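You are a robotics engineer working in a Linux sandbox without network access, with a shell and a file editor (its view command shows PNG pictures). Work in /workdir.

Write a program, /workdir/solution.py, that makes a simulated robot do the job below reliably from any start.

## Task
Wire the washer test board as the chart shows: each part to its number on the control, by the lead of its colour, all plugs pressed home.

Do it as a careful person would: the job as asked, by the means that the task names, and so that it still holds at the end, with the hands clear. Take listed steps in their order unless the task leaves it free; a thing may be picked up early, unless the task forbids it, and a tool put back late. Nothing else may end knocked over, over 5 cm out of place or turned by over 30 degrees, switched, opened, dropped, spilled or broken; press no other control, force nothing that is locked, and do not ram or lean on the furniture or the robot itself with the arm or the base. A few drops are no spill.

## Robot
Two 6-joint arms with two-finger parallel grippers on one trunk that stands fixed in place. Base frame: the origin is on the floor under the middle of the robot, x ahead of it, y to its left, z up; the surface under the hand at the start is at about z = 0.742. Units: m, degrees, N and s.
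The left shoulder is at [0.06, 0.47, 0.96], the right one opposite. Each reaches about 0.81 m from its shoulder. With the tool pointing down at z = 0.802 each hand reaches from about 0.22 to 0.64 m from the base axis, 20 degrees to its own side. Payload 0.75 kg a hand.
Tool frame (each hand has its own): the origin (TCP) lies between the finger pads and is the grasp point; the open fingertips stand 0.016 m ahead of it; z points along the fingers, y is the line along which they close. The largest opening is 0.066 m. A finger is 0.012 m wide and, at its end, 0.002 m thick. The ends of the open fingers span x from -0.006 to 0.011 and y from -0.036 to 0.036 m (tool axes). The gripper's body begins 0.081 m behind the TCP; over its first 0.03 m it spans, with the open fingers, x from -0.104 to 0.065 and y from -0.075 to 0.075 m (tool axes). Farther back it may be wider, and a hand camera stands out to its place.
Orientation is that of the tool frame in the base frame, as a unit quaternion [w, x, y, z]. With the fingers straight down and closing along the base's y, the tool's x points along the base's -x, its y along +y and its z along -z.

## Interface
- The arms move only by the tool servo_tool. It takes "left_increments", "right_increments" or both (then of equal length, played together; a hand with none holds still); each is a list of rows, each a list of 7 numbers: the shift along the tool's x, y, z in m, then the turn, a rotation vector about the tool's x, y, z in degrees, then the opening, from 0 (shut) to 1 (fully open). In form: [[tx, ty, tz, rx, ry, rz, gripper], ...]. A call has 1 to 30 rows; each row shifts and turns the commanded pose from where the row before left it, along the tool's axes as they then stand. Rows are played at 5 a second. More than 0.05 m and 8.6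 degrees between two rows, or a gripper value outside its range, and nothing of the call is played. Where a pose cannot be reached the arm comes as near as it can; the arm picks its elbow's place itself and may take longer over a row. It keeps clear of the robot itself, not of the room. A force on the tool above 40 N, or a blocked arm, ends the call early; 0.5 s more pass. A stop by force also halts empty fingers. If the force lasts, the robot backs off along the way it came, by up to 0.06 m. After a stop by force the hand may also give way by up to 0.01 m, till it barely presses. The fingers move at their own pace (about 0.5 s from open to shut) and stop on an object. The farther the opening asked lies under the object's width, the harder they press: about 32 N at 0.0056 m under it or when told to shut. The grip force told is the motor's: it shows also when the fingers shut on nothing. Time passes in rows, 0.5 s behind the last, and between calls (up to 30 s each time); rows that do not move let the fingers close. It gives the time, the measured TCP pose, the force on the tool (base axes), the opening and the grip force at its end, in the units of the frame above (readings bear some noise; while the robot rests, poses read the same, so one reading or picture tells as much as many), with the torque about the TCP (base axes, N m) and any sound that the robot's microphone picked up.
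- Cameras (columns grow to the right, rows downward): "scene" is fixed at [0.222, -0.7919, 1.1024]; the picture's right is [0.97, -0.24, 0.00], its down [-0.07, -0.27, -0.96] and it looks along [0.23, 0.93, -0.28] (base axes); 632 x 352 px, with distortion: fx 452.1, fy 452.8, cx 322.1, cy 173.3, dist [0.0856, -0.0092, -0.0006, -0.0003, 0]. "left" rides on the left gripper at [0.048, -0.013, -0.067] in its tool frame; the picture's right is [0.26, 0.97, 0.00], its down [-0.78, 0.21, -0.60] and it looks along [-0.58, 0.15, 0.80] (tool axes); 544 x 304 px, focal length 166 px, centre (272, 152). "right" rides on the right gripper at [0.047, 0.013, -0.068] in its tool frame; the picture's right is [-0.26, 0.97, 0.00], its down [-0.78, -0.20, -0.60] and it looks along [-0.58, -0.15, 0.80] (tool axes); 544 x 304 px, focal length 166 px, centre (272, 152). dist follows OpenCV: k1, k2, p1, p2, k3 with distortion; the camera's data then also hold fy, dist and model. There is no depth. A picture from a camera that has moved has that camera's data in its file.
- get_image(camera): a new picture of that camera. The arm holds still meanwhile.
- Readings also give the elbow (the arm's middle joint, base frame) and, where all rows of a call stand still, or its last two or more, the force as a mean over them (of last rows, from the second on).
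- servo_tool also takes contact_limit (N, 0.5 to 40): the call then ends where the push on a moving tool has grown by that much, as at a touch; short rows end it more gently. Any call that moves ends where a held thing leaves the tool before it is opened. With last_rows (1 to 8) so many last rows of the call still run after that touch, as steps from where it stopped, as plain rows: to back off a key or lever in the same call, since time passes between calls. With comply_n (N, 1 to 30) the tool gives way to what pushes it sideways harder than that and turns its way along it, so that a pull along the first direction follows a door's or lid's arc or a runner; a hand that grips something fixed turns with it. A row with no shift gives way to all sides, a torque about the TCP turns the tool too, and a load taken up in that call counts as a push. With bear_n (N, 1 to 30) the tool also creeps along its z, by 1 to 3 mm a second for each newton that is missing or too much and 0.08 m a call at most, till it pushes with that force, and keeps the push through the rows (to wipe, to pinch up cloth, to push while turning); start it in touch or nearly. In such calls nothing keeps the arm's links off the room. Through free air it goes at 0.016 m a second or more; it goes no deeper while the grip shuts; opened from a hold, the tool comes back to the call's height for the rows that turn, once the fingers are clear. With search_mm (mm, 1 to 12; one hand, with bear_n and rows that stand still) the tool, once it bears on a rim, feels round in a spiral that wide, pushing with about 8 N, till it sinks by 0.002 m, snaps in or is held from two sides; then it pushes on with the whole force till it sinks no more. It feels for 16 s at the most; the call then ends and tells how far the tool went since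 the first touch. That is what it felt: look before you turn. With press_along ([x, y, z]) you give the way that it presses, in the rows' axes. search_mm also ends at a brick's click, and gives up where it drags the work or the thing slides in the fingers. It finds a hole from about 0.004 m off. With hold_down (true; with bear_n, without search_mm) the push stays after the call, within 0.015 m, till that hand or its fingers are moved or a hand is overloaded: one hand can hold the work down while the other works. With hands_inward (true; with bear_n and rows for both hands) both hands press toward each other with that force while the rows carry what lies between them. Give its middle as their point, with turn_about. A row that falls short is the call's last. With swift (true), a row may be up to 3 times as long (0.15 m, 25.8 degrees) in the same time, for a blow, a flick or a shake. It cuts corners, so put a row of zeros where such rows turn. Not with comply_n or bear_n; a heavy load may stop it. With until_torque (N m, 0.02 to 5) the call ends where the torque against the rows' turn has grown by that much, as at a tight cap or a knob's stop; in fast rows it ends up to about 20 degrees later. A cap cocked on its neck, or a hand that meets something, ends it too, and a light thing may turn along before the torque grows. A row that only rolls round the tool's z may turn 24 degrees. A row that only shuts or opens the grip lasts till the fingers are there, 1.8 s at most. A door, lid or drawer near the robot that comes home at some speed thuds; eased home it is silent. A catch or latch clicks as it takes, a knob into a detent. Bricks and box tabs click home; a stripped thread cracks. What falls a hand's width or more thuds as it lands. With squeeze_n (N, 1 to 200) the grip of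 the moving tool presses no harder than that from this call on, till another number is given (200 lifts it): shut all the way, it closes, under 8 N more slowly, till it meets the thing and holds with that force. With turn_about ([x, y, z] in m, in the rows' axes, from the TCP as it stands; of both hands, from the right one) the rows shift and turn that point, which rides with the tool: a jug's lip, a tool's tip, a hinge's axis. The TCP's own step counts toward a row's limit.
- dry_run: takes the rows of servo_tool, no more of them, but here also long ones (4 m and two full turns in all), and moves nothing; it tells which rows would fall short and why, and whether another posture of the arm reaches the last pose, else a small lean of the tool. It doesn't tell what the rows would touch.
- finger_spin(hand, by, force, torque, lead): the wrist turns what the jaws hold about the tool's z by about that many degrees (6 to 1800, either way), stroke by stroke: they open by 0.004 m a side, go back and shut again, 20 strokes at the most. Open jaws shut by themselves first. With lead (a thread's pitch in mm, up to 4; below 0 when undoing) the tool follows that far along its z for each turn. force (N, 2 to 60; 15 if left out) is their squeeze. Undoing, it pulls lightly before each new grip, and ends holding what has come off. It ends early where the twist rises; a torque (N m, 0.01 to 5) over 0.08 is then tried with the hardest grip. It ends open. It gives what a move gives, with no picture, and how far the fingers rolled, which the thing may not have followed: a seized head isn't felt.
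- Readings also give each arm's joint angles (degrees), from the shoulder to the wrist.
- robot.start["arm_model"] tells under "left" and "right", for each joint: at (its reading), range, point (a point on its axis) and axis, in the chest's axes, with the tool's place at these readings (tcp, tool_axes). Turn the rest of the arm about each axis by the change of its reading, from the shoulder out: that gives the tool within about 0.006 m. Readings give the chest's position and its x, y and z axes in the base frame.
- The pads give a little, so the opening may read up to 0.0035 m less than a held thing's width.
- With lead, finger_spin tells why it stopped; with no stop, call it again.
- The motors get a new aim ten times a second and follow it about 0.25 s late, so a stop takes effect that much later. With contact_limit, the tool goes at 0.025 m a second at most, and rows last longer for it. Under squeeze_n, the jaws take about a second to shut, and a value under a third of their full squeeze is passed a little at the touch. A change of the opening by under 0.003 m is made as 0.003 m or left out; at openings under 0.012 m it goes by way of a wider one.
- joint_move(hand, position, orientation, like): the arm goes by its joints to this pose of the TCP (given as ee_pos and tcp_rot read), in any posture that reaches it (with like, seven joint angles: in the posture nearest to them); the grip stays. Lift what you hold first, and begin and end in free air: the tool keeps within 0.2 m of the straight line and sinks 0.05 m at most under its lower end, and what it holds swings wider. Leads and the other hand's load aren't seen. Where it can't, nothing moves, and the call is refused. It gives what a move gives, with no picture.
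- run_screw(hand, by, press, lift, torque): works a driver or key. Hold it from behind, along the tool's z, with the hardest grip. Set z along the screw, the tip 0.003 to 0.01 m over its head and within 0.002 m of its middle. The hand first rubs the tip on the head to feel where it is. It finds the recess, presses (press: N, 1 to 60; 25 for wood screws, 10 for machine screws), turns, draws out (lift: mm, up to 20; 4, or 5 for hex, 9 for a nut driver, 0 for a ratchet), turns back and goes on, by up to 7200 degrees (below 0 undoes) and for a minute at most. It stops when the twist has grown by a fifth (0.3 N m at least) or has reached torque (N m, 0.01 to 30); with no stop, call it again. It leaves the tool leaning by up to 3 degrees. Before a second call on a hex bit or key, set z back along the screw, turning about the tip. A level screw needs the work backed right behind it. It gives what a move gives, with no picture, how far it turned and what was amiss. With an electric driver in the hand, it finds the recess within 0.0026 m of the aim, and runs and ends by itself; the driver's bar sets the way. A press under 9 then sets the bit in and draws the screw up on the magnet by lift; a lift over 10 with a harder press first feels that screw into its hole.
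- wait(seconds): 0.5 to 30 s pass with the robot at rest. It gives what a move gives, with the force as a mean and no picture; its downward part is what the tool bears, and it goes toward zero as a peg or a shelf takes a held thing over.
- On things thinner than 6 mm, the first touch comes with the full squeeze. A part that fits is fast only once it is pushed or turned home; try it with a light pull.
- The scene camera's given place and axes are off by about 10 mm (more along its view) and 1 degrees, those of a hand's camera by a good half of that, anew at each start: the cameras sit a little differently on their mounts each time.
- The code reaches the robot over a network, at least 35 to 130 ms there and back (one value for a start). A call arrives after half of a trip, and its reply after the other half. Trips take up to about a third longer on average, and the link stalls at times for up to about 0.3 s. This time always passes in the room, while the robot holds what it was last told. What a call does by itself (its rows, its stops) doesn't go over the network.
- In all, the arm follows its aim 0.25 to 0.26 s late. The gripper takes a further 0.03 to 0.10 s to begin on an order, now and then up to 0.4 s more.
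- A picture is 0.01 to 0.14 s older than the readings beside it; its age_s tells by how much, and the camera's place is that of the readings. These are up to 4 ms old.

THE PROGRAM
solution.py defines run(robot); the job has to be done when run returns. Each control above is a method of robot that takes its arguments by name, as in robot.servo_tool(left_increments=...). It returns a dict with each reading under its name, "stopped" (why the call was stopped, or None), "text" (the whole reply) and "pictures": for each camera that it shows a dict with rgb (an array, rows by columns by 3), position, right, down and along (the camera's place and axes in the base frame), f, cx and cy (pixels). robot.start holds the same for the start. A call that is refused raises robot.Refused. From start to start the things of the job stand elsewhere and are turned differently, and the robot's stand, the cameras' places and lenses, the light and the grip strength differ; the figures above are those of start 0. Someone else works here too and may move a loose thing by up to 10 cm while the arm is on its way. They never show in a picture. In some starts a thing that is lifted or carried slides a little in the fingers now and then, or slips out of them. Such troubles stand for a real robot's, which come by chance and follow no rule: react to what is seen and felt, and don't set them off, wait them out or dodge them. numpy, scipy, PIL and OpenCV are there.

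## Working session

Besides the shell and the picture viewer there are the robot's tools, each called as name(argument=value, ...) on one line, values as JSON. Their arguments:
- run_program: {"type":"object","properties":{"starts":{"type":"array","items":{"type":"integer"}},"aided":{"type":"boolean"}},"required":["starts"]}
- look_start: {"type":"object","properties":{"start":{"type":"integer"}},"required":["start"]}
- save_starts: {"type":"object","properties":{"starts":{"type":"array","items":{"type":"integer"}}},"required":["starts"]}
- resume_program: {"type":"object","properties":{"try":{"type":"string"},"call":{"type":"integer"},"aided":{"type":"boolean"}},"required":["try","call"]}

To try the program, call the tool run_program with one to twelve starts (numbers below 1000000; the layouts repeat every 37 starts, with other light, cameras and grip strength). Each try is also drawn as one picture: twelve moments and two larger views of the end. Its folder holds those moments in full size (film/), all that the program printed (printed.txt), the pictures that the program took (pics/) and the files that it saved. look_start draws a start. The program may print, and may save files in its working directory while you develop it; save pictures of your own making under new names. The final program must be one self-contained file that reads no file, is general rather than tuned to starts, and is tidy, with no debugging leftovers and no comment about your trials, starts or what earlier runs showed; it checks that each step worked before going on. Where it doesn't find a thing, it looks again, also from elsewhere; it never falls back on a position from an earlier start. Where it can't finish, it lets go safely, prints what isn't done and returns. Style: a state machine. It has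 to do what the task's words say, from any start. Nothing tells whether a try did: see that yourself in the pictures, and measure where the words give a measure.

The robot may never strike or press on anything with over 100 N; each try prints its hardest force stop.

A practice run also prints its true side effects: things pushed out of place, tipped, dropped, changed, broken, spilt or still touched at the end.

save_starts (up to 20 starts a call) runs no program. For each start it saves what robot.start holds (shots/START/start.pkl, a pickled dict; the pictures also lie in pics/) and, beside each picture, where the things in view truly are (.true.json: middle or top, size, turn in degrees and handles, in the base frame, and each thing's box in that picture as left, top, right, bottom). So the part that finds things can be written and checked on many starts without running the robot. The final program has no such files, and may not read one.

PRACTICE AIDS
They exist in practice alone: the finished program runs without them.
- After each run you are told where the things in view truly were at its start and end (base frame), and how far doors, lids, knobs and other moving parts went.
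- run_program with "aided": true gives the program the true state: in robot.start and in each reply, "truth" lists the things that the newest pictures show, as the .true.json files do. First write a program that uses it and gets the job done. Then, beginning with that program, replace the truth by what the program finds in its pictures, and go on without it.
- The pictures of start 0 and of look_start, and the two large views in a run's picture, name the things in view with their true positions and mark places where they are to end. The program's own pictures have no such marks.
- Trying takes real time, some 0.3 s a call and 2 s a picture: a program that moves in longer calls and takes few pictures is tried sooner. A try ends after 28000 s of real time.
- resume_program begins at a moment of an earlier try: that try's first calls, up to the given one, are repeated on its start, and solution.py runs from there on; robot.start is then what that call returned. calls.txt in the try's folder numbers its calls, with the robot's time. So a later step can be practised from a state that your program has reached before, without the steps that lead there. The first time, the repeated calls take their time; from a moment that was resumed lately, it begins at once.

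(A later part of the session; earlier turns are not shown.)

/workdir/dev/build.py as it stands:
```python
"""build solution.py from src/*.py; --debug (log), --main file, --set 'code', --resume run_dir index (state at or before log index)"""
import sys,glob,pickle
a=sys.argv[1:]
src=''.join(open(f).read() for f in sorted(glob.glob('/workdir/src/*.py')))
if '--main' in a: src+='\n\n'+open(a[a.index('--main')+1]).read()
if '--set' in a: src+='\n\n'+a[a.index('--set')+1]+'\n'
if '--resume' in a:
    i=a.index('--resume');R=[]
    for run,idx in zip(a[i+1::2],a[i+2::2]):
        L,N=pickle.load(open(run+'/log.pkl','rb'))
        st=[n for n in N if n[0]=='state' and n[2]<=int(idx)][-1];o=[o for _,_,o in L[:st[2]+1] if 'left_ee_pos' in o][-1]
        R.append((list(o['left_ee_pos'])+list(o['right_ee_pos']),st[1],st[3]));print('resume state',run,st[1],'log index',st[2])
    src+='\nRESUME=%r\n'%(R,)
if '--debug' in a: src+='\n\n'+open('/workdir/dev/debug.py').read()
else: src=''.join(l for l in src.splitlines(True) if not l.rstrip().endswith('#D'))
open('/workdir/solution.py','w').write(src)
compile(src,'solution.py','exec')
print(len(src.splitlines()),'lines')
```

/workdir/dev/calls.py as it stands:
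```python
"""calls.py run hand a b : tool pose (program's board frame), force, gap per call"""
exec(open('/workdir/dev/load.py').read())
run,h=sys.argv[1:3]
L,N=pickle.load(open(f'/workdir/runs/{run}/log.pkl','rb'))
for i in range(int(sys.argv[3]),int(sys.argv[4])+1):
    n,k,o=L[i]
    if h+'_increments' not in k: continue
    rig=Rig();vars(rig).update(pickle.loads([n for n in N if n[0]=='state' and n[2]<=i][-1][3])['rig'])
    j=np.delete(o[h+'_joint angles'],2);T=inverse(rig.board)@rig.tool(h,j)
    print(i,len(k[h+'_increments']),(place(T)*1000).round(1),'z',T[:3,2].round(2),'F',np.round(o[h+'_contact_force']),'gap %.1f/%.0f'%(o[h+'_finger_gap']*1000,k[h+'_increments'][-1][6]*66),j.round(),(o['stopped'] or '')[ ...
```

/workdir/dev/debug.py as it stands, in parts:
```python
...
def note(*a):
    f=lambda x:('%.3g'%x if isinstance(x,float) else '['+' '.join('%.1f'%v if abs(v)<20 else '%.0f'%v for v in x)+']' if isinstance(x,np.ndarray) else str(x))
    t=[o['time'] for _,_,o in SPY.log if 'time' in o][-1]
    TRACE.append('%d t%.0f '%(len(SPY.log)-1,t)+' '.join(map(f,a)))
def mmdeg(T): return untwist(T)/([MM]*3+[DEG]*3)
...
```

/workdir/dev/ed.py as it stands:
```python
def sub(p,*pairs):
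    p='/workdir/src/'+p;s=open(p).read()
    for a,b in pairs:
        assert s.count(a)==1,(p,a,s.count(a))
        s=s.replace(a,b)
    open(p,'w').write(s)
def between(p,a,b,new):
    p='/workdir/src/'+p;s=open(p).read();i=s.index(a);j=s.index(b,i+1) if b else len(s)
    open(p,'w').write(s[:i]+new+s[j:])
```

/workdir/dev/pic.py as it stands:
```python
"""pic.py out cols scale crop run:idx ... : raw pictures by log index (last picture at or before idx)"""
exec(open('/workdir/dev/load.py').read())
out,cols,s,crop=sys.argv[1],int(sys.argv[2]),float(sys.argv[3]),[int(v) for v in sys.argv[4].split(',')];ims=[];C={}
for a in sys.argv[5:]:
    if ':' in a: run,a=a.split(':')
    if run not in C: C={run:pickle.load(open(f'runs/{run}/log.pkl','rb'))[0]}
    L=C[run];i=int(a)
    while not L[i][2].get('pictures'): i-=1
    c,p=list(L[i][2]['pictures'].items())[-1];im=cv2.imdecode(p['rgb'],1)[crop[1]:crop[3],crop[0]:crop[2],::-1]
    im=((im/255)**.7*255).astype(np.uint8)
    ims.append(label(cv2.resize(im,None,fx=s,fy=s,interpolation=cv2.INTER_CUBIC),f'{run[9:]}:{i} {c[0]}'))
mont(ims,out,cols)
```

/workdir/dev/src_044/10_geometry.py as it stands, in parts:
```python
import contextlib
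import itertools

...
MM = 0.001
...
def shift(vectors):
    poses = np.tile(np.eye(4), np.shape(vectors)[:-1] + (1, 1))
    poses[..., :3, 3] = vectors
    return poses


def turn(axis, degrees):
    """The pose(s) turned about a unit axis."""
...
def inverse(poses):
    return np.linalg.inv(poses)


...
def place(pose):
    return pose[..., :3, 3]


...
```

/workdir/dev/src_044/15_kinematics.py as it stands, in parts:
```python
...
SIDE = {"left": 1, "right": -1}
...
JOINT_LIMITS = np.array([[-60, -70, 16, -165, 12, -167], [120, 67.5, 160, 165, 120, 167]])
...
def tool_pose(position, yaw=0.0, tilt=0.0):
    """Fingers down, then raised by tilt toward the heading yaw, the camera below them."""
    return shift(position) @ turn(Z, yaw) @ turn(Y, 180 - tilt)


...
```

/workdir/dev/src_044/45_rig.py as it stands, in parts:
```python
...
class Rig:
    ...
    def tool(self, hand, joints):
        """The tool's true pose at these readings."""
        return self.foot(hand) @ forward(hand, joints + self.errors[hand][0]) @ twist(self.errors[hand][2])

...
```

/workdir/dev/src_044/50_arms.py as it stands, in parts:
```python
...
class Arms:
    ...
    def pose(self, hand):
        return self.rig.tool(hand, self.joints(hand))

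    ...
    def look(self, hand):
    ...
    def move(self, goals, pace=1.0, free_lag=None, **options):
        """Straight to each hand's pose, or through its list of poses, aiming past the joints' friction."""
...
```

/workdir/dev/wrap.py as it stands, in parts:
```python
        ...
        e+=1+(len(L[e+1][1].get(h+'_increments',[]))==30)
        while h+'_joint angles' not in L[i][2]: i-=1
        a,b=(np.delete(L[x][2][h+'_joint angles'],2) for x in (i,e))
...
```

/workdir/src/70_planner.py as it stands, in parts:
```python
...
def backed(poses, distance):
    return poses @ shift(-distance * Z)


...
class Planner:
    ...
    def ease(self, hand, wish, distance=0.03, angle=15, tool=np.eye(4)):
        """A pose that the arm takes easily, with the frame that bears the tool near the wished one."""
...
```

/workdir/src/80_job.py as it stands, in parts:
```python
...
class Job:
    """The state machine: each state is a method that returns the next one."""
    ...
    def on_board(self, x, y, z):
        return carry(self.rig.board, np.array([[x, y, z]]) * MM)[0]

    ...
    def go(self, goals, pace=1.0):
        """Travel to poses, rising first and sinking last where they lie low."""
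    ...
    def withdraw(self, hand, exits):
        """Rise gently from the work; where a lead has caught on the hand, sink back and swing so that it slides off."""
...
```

```bash
cd /workdir && sed -i "s/^        while h+'_joint angles' not in L\[i\]\[2\]: i-=1/&\n        while h+'_joint angles' not in L[e][2]: e-=1/" dev/wrap.py && python3 dev/wrap.py '051_*' '041_*' '033_*' '028_*'
```

```text
183 crossing 146
0 -0.14 02839 239 yel l [-1.   0.2 -0. ] [ 0.7  0.6 -0.4] 
1 -0.02 041117 562 yel l [-0.1  1.  -0.3] [ 0.9  0.5 -0.1] 
2 0.06 041117 375 bla r [-0.2 -0.9 -0.3] [ 0.7 -0.6 -0.3] 
3 0.13 02872 464 bla r [-0.3  0.9 -0.3] [ 0.6 -0.7 -0.2] 
4 0.15 051159 359 bla l [-0.  -1.   0.1] [ 0.7 -0.7 -0. ] 
5 0.17 051158 582 yel r [-0.8  0.6  0.1] [0.9 0.5 0.2] 
6 0.17 03394 375 bla r [-0.7  0.7 -0.4] [ 0.6 -0.7 -0.2] 
7 0.20 041132 749 yel l [-0.2  1.  -0.2] [ 0.9  0.4 -0.2] 
8 0.20 03380 375 bla r [-0.6  0.7 -0.3] [ 1.  -0.2 -0.2] 
9 0.25 041128 858 yel r [-0.1  0.9  0.4] [ 0.8  0.5 -0.2] 
10 0.26 051165 385 bla r [-0.3  0.9 -0.4] [ 0.8 -0.6 -0.1] 
11 0.29 041128 379 bla r [-0.1  0.9 -0.4] [ 0.8 -0.6 -0.1] 
12 0.30 033101 421 bla r [-0.2  0.8 -0.5] [ 0.7 -0.7 -0.1] 
13 0.30 02837 252 yel l [-0.3 -0.8 -0.5] [ 0.8  0.6 -0.2] 
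30 0.45 051161 596 yel l [-1.   0.1 -0. ] [0.9 0.4 0.2] SNAG
133 0.97 041112 347 bla l [-0.4  0.9  0.2] [ 0.8 -0.6 -0.1] SNAG
169 2.00 051155 395 bla l [ 0.1 -0.9  0.3] [ 0.7 -0.7  0. ] SNAG
```

```bash
cd /workdir && cat > /tmp/e5.py <<'EOF'
exec(open('/workdir/dev/ed.py').read())
between('80_job.py','# Ways for a hand to leave','\n\nclass Job','''# Ways for a hand to leave the work: a roll, a tilt and a lean about its cross rail, then a step along that rail.
EXITS = ((0, 0, 0, 0), (-40, 0, 35, -0.11), (40, 0, -35, 0.11), (0, -35, 0, 0), (0, 0, 45, -0.11), (0, 0, -45, 0.11))
''')
between('80_job.py','    def withdraw(','    # Looking','''    def withdraw(self, hand, exits):
        """Rise gently from the work; where a lead has caught on the hand, sink back and slip out another way."""
        start = self.low[hand]
        for roll, tilt, lean, step in exits:
            rail = backed(start, 0.09) @ turn(Z, roll) @ turn(Y, tilt) @ turn(X, lean)
            wishes = (rail, rail @ shift(step * Y), shift((0.15 - 0.6 * abs(step)) * Z) @ rail @ shift(step * Y))
            route = [self.plan.ease(hand, wish, 0.005, 6, shift(0.09 * Z)) for wish in wishes]
            try:
                self.arms.move({hand: [start, *route]}, 0.6, contact_limit=25)
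                break
            except Mishap:
                note("snagged", roll, tilt, lean, place(self.arms.pose(hand) - start) / MM, mmdeg(inverse(start) @ self.arms.pose(hand))[3:])  #D
                self.arms.move({hand: start}, 0.6)

''')
EOF
python3 /tmp/e5.py; python3 dev/build.py --debug --set 'Job.choose=Job.recover=Job.report=lambda s:None' --resume runs/051_start161 609 runs/051_start155 408
```

```text
resume state runs/051_start161 check log index 609
resume state runs/051_start155 check log index 407
1697 lines
```

resume_program(try="051_start161", call=609, aided=true)

```text
start 161: the program ran to its end; ended at 1110 s after 12 calls; force stops 0; side effects: yellow lead is still touched; picture: runs/055_start161/film.png
truly, at the start (base frame, m): yellow lead middle [0.467, 0.312, 0.735]; yellow plug middle [0.455, 0.209, 0.739], turned -177.0 degrees; yellow plug middle [0.503, 0.211, 0.739], turned -173.0 degrees; red lead middle [0.246, -0.373, 0.735]; red plug middle [0.243, -0.267, 0.739], turned -11.0 degrees; red plug middle [0.29, -0.276, 0.739], turned -11.0 degrees; blue lead middle [0.289, 0.368, 0.735]; blue plug middle [0.257, 0.267, 0.739], turned 176.0 degrees; blue plug middle [0.305, 0.264, 0.739], turned 176.0 degrees; green lead middle [0.413, -0.406, 0.735]; green plug middle [0.433, -0.303, 0.739], turned -25.0 degrees; green plug middle [0.477, -0.323, 0.739], turned -25.0 degrees; black lead middle [0.387, 0.339, 0.735]; black plug middle [0.354, 0.238, 0.739], turned 171.0 degrees; black plug middle [0.396, 0.235, 0.739], turned 170.0 degrees; wiring chart middle [0.706, 0.054, 0.865], turned -82.0 degrees
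truly, at the end (base frame, m): yellow lead middle [0.383, 0.086, 0.968]; yellow plug middle [0.476, 0.05, 1.074], turned -79.0 degrees; yellow plug middle [0.337, 0.119, 0.791], turned 86.0 degrees; red lead middle [0.399, 0.06, 0.816]; red plug middle [0.467, 0.071, 0.79], turned 86.0 degrees; red plug middle [0.331, 0.048, 0.792], turned -94.0 degrees; blue lead middle [0.432, -0.04, 0.811]; blue plug middle [0.325, -0.023, 0.79], turned 86.0 degrees; blue plug middle [0.455, -0.085, 0.79], turned -95.0 degrees; green lead middle [0.415, -0.145, 0.799]; green plug middle [0.32, -0.095, 0.79], turned 87.0 degrees; green plug middle [0.452, -0.137, 0.79], turned -95.0 degrees; black lead middle [0.376, -0.102, 0.817]; black plug middle [0.459, -0.034, 0.791], turned 85.0 degrees; black plug middle [0.315, -0.167, 0.79], turned -94.0 degrees; wiring chart middle [0.706, 0.054, 0.865], turned -82.0 degrees
real 138 s, cpu 0 s, pics 1
```

```bash
cd /workdir && cut -c1-100 runs/055_start161/trace.txt | grep -v STOP; python3 dev/calls.py 055_start161 left 3 20 2>/dev/null
```

```text
2 t1062 seat (134.7, 52) 0.12 0.705
4 t1068 snagged 0 0 0 [-17.3 8.7 12.4] [-4.5 5.7 1.7]
7 t1080 snagged -40 0 35 [-23 -28 -21] [35 12.8 -151]
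10 t1097 snagged 40 0 -35 [31 94 59] [-34 -8.6 42]
3 2 [134.   48.4  29.6] z [ 0.51 -0.   -0.86] F [-1.  1.  1.] gap 31.7/32 [ 56.  50.  65. -32.  50.  73.] 
4 9 [116.4  56.   67.4] z [ 0.43  0.08 -0.9 ] F [-1. -2. -5.] gap 32.0/32 [ 57.  47.  61. -25.  63.  65.] stopped in row 6 
5 2 [136.7  50.1  57. ] z [ 0.52 -0.   -0.85] F [ 1. -1.  2.] gap 31.7/32 [ 56.  47.  64. -31.  52.  71.] 
6 30 [129.1  27.   41.1] z [ 0.78 -0.12 -0.61] F [ -1.  -7. -12.] gap 31.3/32 [ 61.  48.  78. -74.  39. -29.] 
7 30 [112.7  18.7  34. ] z [ 0.78 -0.25 -0.57] F [-2.  3.  2.] gap 31.7/32 [ 62.  46.  86. -90.  32. -73.] stopped in row 17 heard: pop
8 30 [126.7  40.5  45.4] z [ 0.65 -0.01 -0.76] F [-3.  6.  2.] gap 32.0/32 [ 60.  47.  71. -48.  47.  29.] 
9 13 [133.2  49.2  50.9] z [ 0.51 -0.   -0.86] F [-4.  6.  3.] gap 31.7/32 [ 56.  48.  64. -30.  52.  71.] 
10 21 [158.4 144.4 113.2] z [ 0.71  0.46 -0.54] F [-4.  5. -2.] gap 31.7/32 [ 57.  46.  69. -61.  74.  46.] stopped in row 17
11 13 [137.   50.7  54.5] z [ 0.52  0.   -0.85] F [-4.  6.  2.] gap 31.7/32 [ 56.  48.  64. -31.  53.  71.] 
12 17 [171.9  50.6 236.8] z [ 0.91  0.01 -0.41] F [-1. -0. -5.] gap 31.7/32 [ 60.  36.  68. -69.  55.  92.] 
```

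```bash
cd /workdir && cat > /tmp/x1.py <<'EOF'
def _wd(s,hand,exits):
    a=s.arms;low=s.low[hand]
    def peek():
        a.look("right");note('peek')
    c=s.on_board(90,70,130)
    s.go({"right":s.plan.ease("right",tool_pose(c,75,85),0.01,5,shift([0.0,0,-0.19]))})
    def mv(p):
        with contextlib.suppress(Mishap): a.move({hand:p},0.5,contact_limit=15)
    mv(low)
    for r in (-80,-110,-140):
        mv(low@turn(Z,r));peek()
    mv(shift(0.1*Z)@low@turn(Z,r));peek()
Job.withdraw=_wd
Job.choose=Job.report=Job.recover=lambda s:None
EOF
python3 dev/build.py --debug --main /tmp/x1.py --resume runs/051_start161 609
```

```text
resume state runs/051_start161 check log index 609
1710 lines
```

resume_program(try="051_start161", call=609, aided=true)

```text
start 161: the program ran to its end; ended at 1091 s after 14 calls; force stops 0; side effects: yellow lead a is still touched; yellow lead is still touched; red lead is still touched; picture: runs/056_start161/film.png
truly, at the start (base frame, m): yellow lead middle [0.467, 0.312, 0.735]; yellow plug middle [0.455, 0.209, 0.739], turned -177.0 degrees; yellow plug middle [0.503, 0.211, 0.739], turned -173.0 degrees; red lead middle [0.246, -0.373, 0.735]; red plug middle [0.243, -0.267, 0.739], turned -11.0 degrees; red plug middle [0.29, -0.276, 0.739], turned -11.0 degrees; blue lead middle [0.289, 0.368, 0.735]; blue plug middle [0.257, 0.267, 0.739], turned 176.0 degrees; blue plug middle [0.305, 0.264, 0.739], turned 176.0 degrees; green lead middle [0.413, -0.406, 0.735]; green plug middle [0.433, -0.303, 0.739], turned -25.0 degrees; green plug middle [0.477, -0.323, 0.739], turned -25.0 degrees; black lead middle [0.387, 0.339, 0.735]; black plug middle [0.354, 0.238, 0.739], turned 171.0 degrees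; black plug middle [0.396, 0.235, 0.739], turned 170.0 degrees; wiring chart middle [0.706, 0.054, 0.865], turned -82.0 degrees
truly, at the end (base frame, m): yellow lead middle [0.401, 0.04, 0.871]; yellow plug middle [0.462, 0.019, 0.791], turned -94.0 degrees; yellow plug middle [0.338, 0.119, 0.792], turned 86.0 degrees; red lead middle [0.398, 0.059, 0.817]; red plug middle [0.467, 0.071, 0.79], turned 86.0 degrees; red plug middle [0.331, 0.047, 0.792], turned -95.0 degrees; blue lead middle [0.432, -0.04, 0.816]; blue plug middle [0.325, -0.023, 0.79], turned 86.0 degrees; blue plug middle [0.455, -0.085, 0.79], turned -95.0 degrees; green lead middle [0.415, -0.145, 0.799]; green plug middle [0.32, -0.095, 0.79], turned 87.0 degrees; green plug middle [0.452, -0.137, 0.79], turned -95.0 degrees; black lead middle [0.376, -0.102, 0.817]; black plug middle [0.459, -0.033, 0.79], turned 85.0 degrees; black plug middle [0.315, -0.167, 0.79], turned -94.0 degrees; wiring chart middle [0.706, 0.054, 0.865], turned -82.0 degrees
real 75 s, cpu 0 s, pics 5
```

```bash
cd /workdir && cut -c1-60 runs/056_start161/trace.txt; python3 dev/pic.py view/a.png 2 2.8 150,0,400,170 056_start161:$(grep peek runs/056_start161/trace.txt | awk '{print $1}' | tr '\n' ' ')
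```

```text
2 t1062 seat (134.7, 52) 0.127 0.704
7 t1074 peek
9 t1076 peek
11 t1088 STOP stopped in row 26 (left hand): the force on th
12 t1088 peek
13 t1091 STOP stopped in row 9 (left hand): the force on the
14 t1091 peek
```

View /workdir/view/a.png

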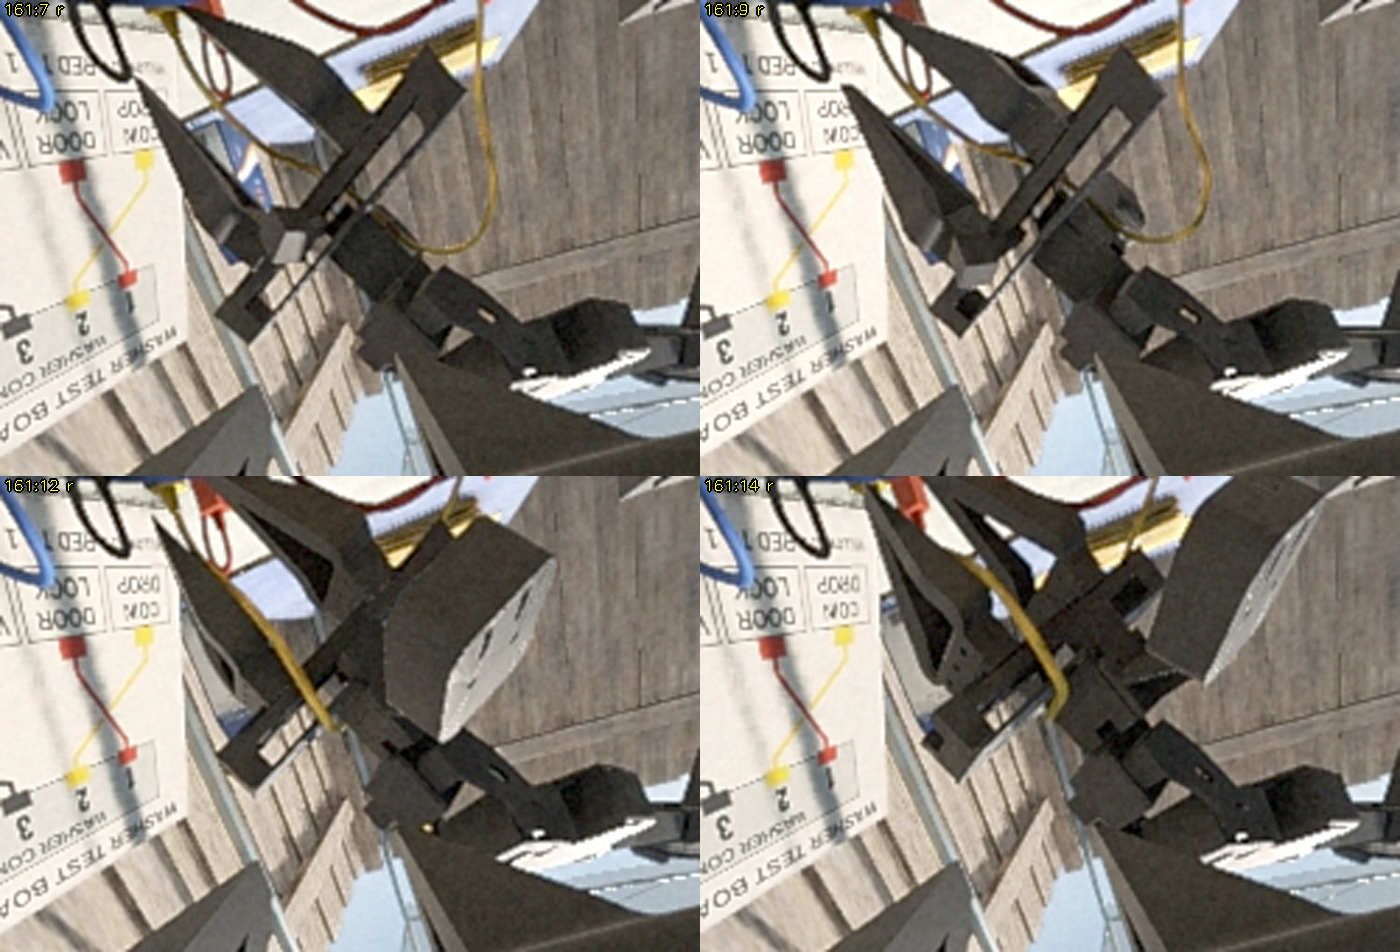

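```bash
cd /workdir && cat > /tmp/e5.py <<'EOF'
exec(open('/workdir/dev/ed.py').read())
between('80_job.py','# Ways for a hand to leave','\n\nclass Job','''# Ways for a hand to leave the work: a roll, then a step ahead and to the left with the fingers raised.
EXITS = ((0, 0, 0, 0), (-115, 0, -0.07, 0), (115, 0, 0.07, 0), (0, 0.04, 0, 30), (-50, 0, 0, 0), (50, 0, 0, 0))
''')
between('80_job.py','    def withdraw(','    # Looking','''    def withdraw(self, hand, exits):
        """Rise gently from the work; where a lead has caught on the hand, sink back and slip out another way."""
        start = self.low[hand]
        for roll, x, y, tilt in exits:
            dodges = [self.plan.ease(hand, shift([x, y, rise]) @ start @ turn(Y, -tilt), leeway, 6)
                      for rise, leeway in ((0.01, 0.003), (0.15, 0.01))]
            joints = self.rig.joints(hand, np.array([start, *dodges]))
            joints[:, 5] -= SIDE[hand] * roll
            try:
                self.arms.move({hand: [start, *self.rig.tool(hand, np.clip(joints, *JOINT_LIMITS))]}, contact_limit=25)
                break
            except Mishap:
                note("snagged", roll, tilt, place(self.arms.pose(hand) - start) / MM, mmdeg(inverse(start) @ self.arms.pose(hand))[3:])  #D
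                self.arms.move({hand: start}, 0.6)

''')
sub('10_geometry.py',('import contextlib\n',''))
EOF
python3 /tmp/e5.py; python3 dev/build.py --debug --set 'Job.choose=Job.recover=Job.report=lambda s:None' --resume runs/051_start161 609 runs/051_start155 408
```

```text
resume state runs/051_start161 check log index 609
resume state runs/051_start155 check log index 407
1697 lines
```

resume_program(try="051_start161", call=609, aided=true)

```text
start 161: the program ran to its end; ended at 1086 s after 9 calls; force stops 0; side effects: yellow lead is still touched; blue lead is still touched; picture: runs/057_start161/film.png
truly, at the start (base frame, m): yellow lead middle [0.467, 0.312, 0.735]; yellow plug middle [0.455, 0.209, 0.739], turned -177.0 degrees; yellow plug middle [0.503, 0.211, 0.739], turned -173.0 degrees; red lead middle [0.246, -0.373, 0.735]; red plug middle [0.243, -0.267, 0.739], turned -11.0 degrees; red plug middle [0.29, -0.276, 0.739], turned -11.0 degrees; blue lead middle [0.289, 0.368, 0.735]; blue plug middle [0.257, 0.267, 0.739], turned 176.0 degrees; blue plug middle [0.305, 0.264, 0.739], turned 176.0 degrees; green lead middle [0.413, -0.406, 0.735]; green plug middle [0.433, -0.303, 0.739], turned -25.0 degrees; green plug middle [0.477, -0.323, 0.739], turned -25.0 degrees; black lead middle [0.387, 0.339, 0.735]; black plug middle [0.354, 0.238, 0.739], turned 171.0 degrees; black plug middle [0.396, 0.235, 0.739], turned 170.0 degrees; wiring chart middle [0.706, 0.054, 0.865], turned -82.0 degrees
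truly, at the end (base frame, m): yellow lead middle [0.412, 0.044, 0.881]; yellow plug middle [0.462, 0.018, 0.791], turned -94.0 degrees; yellow plug middle [0.337, 0.119, 0.792], turned 86.0 degrees; red lead middle [0.399, 0.058, 0.817]; red plug middle [0.467, 0.071, 0.79], turned 86.0 degrees; red plug middle [0.331, 0.047, 0.792], turned -94.0 degrees; blue lead middle [0.434, -0.02, 0.818]; blue plug middle [0.326, -0.023, 0.791], turned 86.0 degrees; blue plug middle [0.455, -0.085, 0.79], turned -95.0 degrees; green lead middle [0.415, -0.145, 0.799]; green plug middle [0.32, -0.095, 0.79], turned 87.0 degrees; green plug middle [0.452, -0.137, 0.79], turned -95.0 degrees; black lead middle [0.376, -0.102, 0.817]; black plug middle [0.46, -0.034, 0.791], turned 86.0 degrees; black plug middle [0.315, -0.167, 0.79], turned -94.0 degrees; wiring chart middle [0.706, 0.054, 0.865], turned -82.0 degrees
In check: stopped in row 8 (left hand): the held thing left the tool; the commanded pose is now the measured one
real 71 s, cpu 0 s, pics 1
```

resume_program(try="051_start155", call=407, aided=true)

```text
start 155: the program ran to its end; ended at 751 s after 12 calls; force stops 0; side effects: none; picture: runs/058_start155/film.png
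truly, at the start (base frame, m): yellow lead middle [0.564, 0.39, 0.751]; yellow plug middle [0.541, 0.287, 0.754], turned -179.0 degrees; yellow plug middle [0.589, 0.287, 0.754], turned -179.0 degrees; red lead middle [0.353, -0.346, 0.751]; red plug middle [0.292, -0.26, 0.754], turned 22.0 degrees; red plug middle [0.336, -0.242, 0.754], turned 22.0 degrees; blue lead middle [0.301, 0.36, 0.751]; blue plug middle [0.278, 0.256, 0.754], turned -179.0 degrees; blue plug middle [0.326, 0.257, 0.754], turned -179.0 degrees; green lead middle [0.504, -0.326, 0.751]; green plug middle [0.48, -0.222, 0.754], turned -1.0 degrees; green plug middle [0.528, -0.223, 0.754], turned -1.0 degrees; black lead middle [0.426, 0.392, 0.751]; black plug middle [0.425, 0.286, 0.754], turned -168.0 degrees; black plug middle [0.472, 0.296, 0.754], turned -168.0 degrees; wiring chart middle [0.75, -0.024, 0.881], turned -82.0 degrees
truly, at the end (base frame, m): yellow lead middle [0.564, 0.39, 0.751]; yellow plug middle [0.541, 0.287, 0.754], turned -179.0 degrees; yellow plug middle [0.589, 0.287, 0.754], turned -179.0 degrees; red lead middle [0.353, -0.346, 0.751]; red plug middle [0.292, -0.26, 0.754], turned 22.0 degrees; red plug middle [0.336, -0.242, 0.754], turned 22.0 degrees; blue lead middle [0.499, 0.02, 0.858]; blue plug middle [0.53, -0.043, 0.807], turned -93.0 degrees; blue plug middle [0.399, 0.015, 0.806], turned -93.0 degrees; green lead middle [0.49, -0.1, 0.833]; green plug middle [0.527, -0.096, 0.806], turned -93.0 degrees; green plug middle [0.395, -0.057, 0.806], turned 87.0 degrees; black lead middle [0.451, -0.063, 0.852]; black plug middle [0.532, 0.007, 0.807], turned -94.0 degrees; black plug middle [0.391, -0.129, 0.806], turned -93.0 degrees; wiring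 chart middle [0.75, -0.024, 0.881], turned -82.0 degrees
real 139 s, cpu 1 s, pics 1
```

```bash
cd /workdir && for r in 057_start161 058_start155; do cut -c1-100 runs/$r/trace.txt | grep -v STOP; python3 dev/calls.py $r left 3 20 2>/dev/null; done
```

```text
2 t1062 seat (134.7, 52) 0.127 0.704
4 t1068 snagged 0 0 [-16.6 4.8 13.8] [-3.5 5.0 0.9]
6 t1075 snagged -115 0 [9.0 -43 6.7] [0.8 -0.8 -100]
8 t1084 snagged 115 0 [-27 -4.1 -13.0] [2.3 3.1 86]
9 t1086 MISHAP check stopped in row 8 (left hand): the held thing left the tool; the commanded pose 
3 2 [134.   48.4  29.6] z [ 0.51 -0.   -0.86] F [-1.  1.  1.] gap 31.7/32 [ 56.  50.  65. -32.  50.  73.] 
4 6 [117.3  52.8  68. ] z [ 0.43  0.06 -0.9 ] F [-1. -2. -4.] gap 32.0/32 [ 57.  47.  61. -26.  62.  66.] stopped in row 4 
5 2 [137.5  50.7  58.3] z [ 0.52 -0.   -0.85] F [ 1. -1.  2.] gap 31.7/32 [ 56.  47.  64. -31.  53.  70.] 
6 19 [145.6   7.2  60.2] z [ 0.53  0.   -0.85] F [ 3. -6.  3.] gap 31.7/32 [ 58.  57.  45. -29.  61. 167.] stopped in row 16
7 22 [121.6  36.7  47.4] z [ 0.5  -0.03 -0.86] F [  4. -12.  -4.] gap 31.3/32 [ 57.  48.  65. -30.  51.  71.] 
8 22 [106.3  42.8  40.7] z [ 0.46  0.01 -0.89] F [-11.  11.   4.] gap 32.8/32 [ 58.  48.  66. -28.  54. -15.] stopped in row 15
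9 20 [117.   41.1  47.9] z [ 0.49 -0.01 -0.87] F [ 3. -3.  0.] gap 31.7/32 [ 58.  47.  66. -29.  52.  16.] stopped in row 8 
2 t699 seat (134.7, 0) -0.317 0.776
4 t707 snagged 0 0 [-27 -15.0 73] [1.2 2.7 4.8]
6 t716 snagged -115 0 [9.0 -40 -0.6] [8.0 2.0 -103]
8 t728 snagged 115 0 [-27 24 17.0] [2.7 -5.4 117]
10 t740 snagged 0 30 [29 0.9 26] [-2.7 -25 4.3]
3 2 [132.7  -0.2  27.3] z [ 0.58 -0.   -0.82] F [-6.  7.  1.] gap 31.8/32 [ 53.  59.  47. -35.  54.  66.] 
4 6 [106.8 -15.8 125.4] z [ 0.54 -0.02 -0.84] F [0. 0. 2.] gap 31.8/32 [ 56.  53.  39. -28.  67.  54.] stopped in row 5 
5 6 [126.6  -4.3  44.5] z [ 0.57  0.   -0.82] F [ 0. -3.  2.] gap 31.9/32 [ 54.  58.  45. -33.  56.  64.] 
6 20 [143.9 -39.9  51.5] z [ 0.63 -0.1  -0.77] F [ 4. -7.  3.] gap 31.3/32 [ 54.  63.  36. -34.  52. 166.] stopped in row 16
7 23 [128.8  -0.8  45.1] z [ 0.57 -0.   -0.82] F [  7. -11.  -2.] gap 31.9/32 [ 54.  57.  46. -33.  56.  65.] 
8 22 [104.5  23.   69.7] z [ 0.58 -0.09 -0.81] F [-1.  0. -1.] gap 31.3/32 [ 53.  43.  69. -36.  43. -48.] stopped in row 19
9 26 [134.8   6.8  46.4] z [ 0.56  0.02 -0.82] F [-7.  9.  1.] gap 31.8/32 [ 53.  58.  45. -34.  57.  64.] 
10 10 [161.4   2.5  78.2] z [ 0.87  0.03 -0.49] F [ 1. -4. -2.] gap 31.6/32 [ 56.  56.  56. -71.  48.  90.] stopped in row 8 
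11 8 [134.2   2.4  51. ] z [ 0.58  0.   -0.82] F [-8.  9.  1.] gap 31.8/32 [ 53.  57.  46. -34.  56.  64.] 
12 12 [130.    5.6 196.3] z [ 0.61 -0.02 -0.79] F [-1. -0. -2.] gap 31.8/32 [ 53.  49.  34. -30.  70. 102.] 
```

```bash
cd /workdir && sed -i 's/^EXITS = .*/EXITS = ((0, 0, 0, 0), (-55, 0, 0, 0), (55, 0, 0, 0), (-115, 0, -0.02, 0), (115, 0, 0.02, 0), (0, 0.04, 0, 30))/' src/80_job.py && python3 dev/build.py --debug --set 'Job.choose=Job.recover=Job.report=lambda s:None' --resume runs/051_start161 609; python3 dev/tr.py 051_start162 104 152 | grep -v STOP | cut -c1-170; python3 dev/calls.py 051_start162 right 113 120;  python3 dev/tr.py 051_start165 405 446 | cut -c1-190
```

```text
resume state runs/051_start161 check log index 609
1697 lines
104 t192 ===== green (134.7, -104) right
110 t200 seen green [31 -258 -37 76] [31 -255 -34 37] [30 -260 -39 41] [1.2 -27 -16.3 42] [1.2 -35 -14.7 37] TRUE [  27 -258  -36] t87 [ -3 -72  13] t2
112 t204 pick right 0.788 0.155 [31 -258 -36] [-1.2 -57 -3.7] [-58 -58 -76]
114 t205 pick right 0.795 0.178 [31 -257 -36] [0.1 -57 -5.3] [-58 -58 -76]
118 t210 MISHAP pick stopped in row 1 (right hand): the force on the tool passed its limit at 45 N (the readings are from after the stop); the command
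121 t222 ===== green (134.7, -104) right
127 t229 seen green [30 -258 -36 77] [31 -256 -36 42] [30 -255 -36 45] [30 -260 -34 35] [15.7 -15.7 -21 34] TRUE [  27 -258  -36] t87 [ -3 -72  13] t2
129 t232 pick right 0.841 0.219 [30 -258 -36] [-0.4 -57 -4.2] [-58 -58 -76]
131 t233 pick right 0.833 0.166 [30 -258 -36] [0.8 -57 -5.1] [-58 -58 -76]
135 t238 MISHAP pick stopped in row 1 (right hand): the force on the tool passed its limit at 42 N (the readings are from after the stop); the command
138 t250 ===== green (134.7, -104) right
144 t257 seen green [31 -258 -37 70] [33 -254 -39 36] [32 -257 -37 34] [0.6 -30 -19.7 41] [38 -270 -18.1 21] TRUE [  27 -258  -36] t87 [ -3 -72  13] t2
146 t261 pick right 0.812 0.209 [31 -258 -36] [-0.5 -57 -3.6] [-58 -58 -76]
148 t263 pick right 0.811 0.143 [30 -258 -36] [0.7 -57 -3.3] [-58 -58 -76]
150 t265 blocked [3.1 3.3 8.0]
150 t265 straddle 0 [2.5 1.9 8.6]
113 2 [  35.1 -241.4   -3.2] z [-0.04 -0.19 -0.98] F [-0.  1.  1.] gap 44.0/44 [ 44.  30. 104. -10.  57. -20.] 
115 1 [  33.1 -246.8  -12.5] z [-0.05 -0.16 -0.99] F [0. 1. 1.] gap 21.0/21 [ 43.  30. 106.  -8.  54. -22.] 
116 1 [  33.6 -247.1  -18.7] z [-0.05 -0.16 -0.99] F [-3. -1. 14.] gap 21.0/21 [ 43.  31. 106.  -8.  53. -22.] 
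117 1 [  34.2 -246.8  -18.8] z [-0.04 -0.16 -0.99] F [-3. -0. 29.] gap 21.5/21 [ 43.  31. 106.  -8.  52. -22.] 
118 1 [  33.4 -246.6  -18.8] z [-0.04 -0.16 -0.99] F [-2.  0.  3.] gap 21.0/21 [ 43.  31. 106.  -8.  52. -22.] stopped in row 1 
119 2 [  35.1 -246.7  -17.8] z [-0.04 -0.16 -0.99] F [-2. -1.  0.] gap 32.0/32 [ 43.  31. 106.  -9.  52. -22.] 
120 10 [  34.4 -247.9  149. ] z [-0.04 -0.16 -0.99] F [ 0. -0. -3.] gap 32.0/32 [ 43.  14.  97.  -7.  79. -26.] 
407 t710 seen red [-18.5 -217 -38 74] [-13.3 -217 -37 36] [-12.1 -213 -40 38] [-37 -201 -38 40] [-39 -209 -37 39] TRUE [ -47 -206  -38] t80 [ -23 -217  -39] t85
409 t714 pick right 0.74 2.33 [-18.8 -217 -38] [56 4.3 -8.5] [0.0 -90 -0.0]
411 t715 pick right 0.736 1.99 [-19.1 -218 -38] [57 3.1 -6.1] [0.0 -90 -0.0]
413 t718 blocked [0.6 -0.1 9.8]
413 t718 straddle 0 [1.5 -0.2 9.7]
417 t722 straddle -0.0329 [0.1 1.4 0.9]
424 t729 shut right 17.1 [-8.8 -0.9 10.8] 89.8 0.0415
426 t730 held right 0.566 67.2 [1.4 9.5] 65.9 moved 0.126 [10.2 -1.3] -23.9
426 t730 meet 2.38 [-46 -8.6 446] [-0.0 -0.9 0.5] 0.0605 [29 5.2 96 110 67 136] [74 27 71 -120 56 -0.1]
431 t746 held left right 0.589 125 [3.6 11.2] 95.6 moved 0.544 [2.2 1.7] 29.7
432 t750 blocked [-3.1 -5.3 -13.7]
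436 t752 held left right 0.599 140 [4.6 10.2] 97.2 moved 0.324 [1.0 -1.0] 1.58
439 t760 shut left 29.6 [7.6 0.0 15.5] 45 -0.304
443 t762 held left right 0.65 150 [4.7 10.1] 97.1 moved -0.0103 [0.1 -0.1] -0.164
```

resume_program(try="051_start161", call=609, aided=true)

```text
start 161: the program ran to its end; ended at 1077 s after 6 calls; force stops 0; side effects: none; picture: runs/059_start161/film.png
truly, at the start (base frame, m): yellow lead middle [0.467, 0.312, 0.735]; yellow plug middle [0.455, 0.209, 0.739], turned -177.0 degrees; yellow plug middle [0.503, 0.211, 0.739], turned -173.0 degrees; red lead middle [0.246, -0.373, 0.735]; red plug middle [0.243, -0.267, 0.739], turned -11.0 degrees; red plug middle [0.29, -0.276, 0.739], turned -11.0 degrees; blue lead middle [0.289, 0.368, 0.735]; blue plug middle [0.257, 0.267, 0.739], turned 176.0 degrees; blue plug middle [0.305, 0.264, 0.739], turned 176.0 degrees; green lead middle [0.413, -0.406, 0.735]; green plug middle [0.433, -0.303, 0.739], turned -25.0 degrees; green plug middle [0.477, -0.323, 0.739], turned -25.0 degrees; black lead middle [0.387, 0.339, 0.735]; black plug middle [0.354, 0.238, 0.739], turned 171.0 degrees; black plug middle [0.396, 0.235, 0.739], turned 170.0 degrees; wiring chart middle [0.706, 0.054, 0.865], turned -82.0 degrees
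truly, at the end (base frame, m): yellow lead middle [0.406, 0.068, 0.886]; yellow plug middle [0.463, 0.02, 0.791], turned -94.0 degrees; yellow plug middle [0.337, 0.12, 0.791], turned 86.0 degrees; red lead middle [0.399, 0.058, 0.817]; red plug middle [0.467, 0.071, 0.79], turned 86.0 degrees; red plug middle [0.331, 0.047, 0.792], turned -94.0 degrees; blue lead middle [0.432, -0.04, 0.816]; blue plug middle [0.325, -0.023, 0.79], turned 86.0 degrees; blue plug middle [0.455, -0.085, 0.79], turned -95.0 degrees; green lead middle [0.415, -0.145, 0.799]; green plug middle [0.32, -0.095, 0.79], turned 87.0 degrees; green plug middle [0.452, -0.137, 0.79], turned -95.0 degrees; black lead middle [0.376, -0.102, 0.817]; black plug middle [0.459, -0.033, 0.79], turned 85.0 degrees; black plug middle [0.315, -0.167, 0.79], turned -94.0 degrees; wiring chart middle [0.706, 0.054, 0.865], turned -82.0 degrees
real 36 s, cpu 0 s, pics 1
```

```bash
cd /workdir && for r in 059_start161; do cut -c1-100 runs/$r/trace.txt | grep -v STOP; python3 dev/calls.py $r left 3 20 2>/dev/null | tail -3; done
```

```text
2 t1062 seat (134.7, 52) 0.127 0.704
4 t1067 snagged 0 0 [-16.4 4.7 14.1] [-3.5 4.9 0.8]
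4 6 [117.7  52.6  68.2] z [ 0.44  0.06 -0.9 ] F [-1. -1. -5.] gap 32.0/32 [ 57.  47.  61. -26.  62.  66.] stopped in row 4 
5 2 [136.7  50.   58.4] z [ 0.52 -0.   -0.85] F [ 1. -1.  2.] gap 31.7/32 [ 56.  47.  64. -31.  52.  71.] 
6 13 [133.9  52.5 201.3] z [ 0.51  0.01 -0.86] F [ 1. -1. -4.] gap 31.7/32 [ 56.  40.  50. -25.  72. 114.] 
```

```bash
cd /workdir && ls && wc -l src/*.py && ls runs | tail -20
```

```text
dev
pics
runs
shots
solution.py
src
start0
view
   93 src/10_geometry.py
   67 src/15_kinematics.py
  139 src/20_edges.py
   92 src/30_camera.py
   73 src/40_board.py
   55 src/45_rig.py
  152 src/50_arms.py
  159 src/60_plugs.py
  187 src/70_planner.py
  631 src/80_job.py
 1648 total
051_start155
051_start156
051_start157
051_start158
051_start159
051_start160
051_start161
051_start162
051_start163
051_start164
051_start165
051_start166
052_start161
053_start161
054_start161
055_start161
056_start161
057_start161
058_start155
059_start161
```

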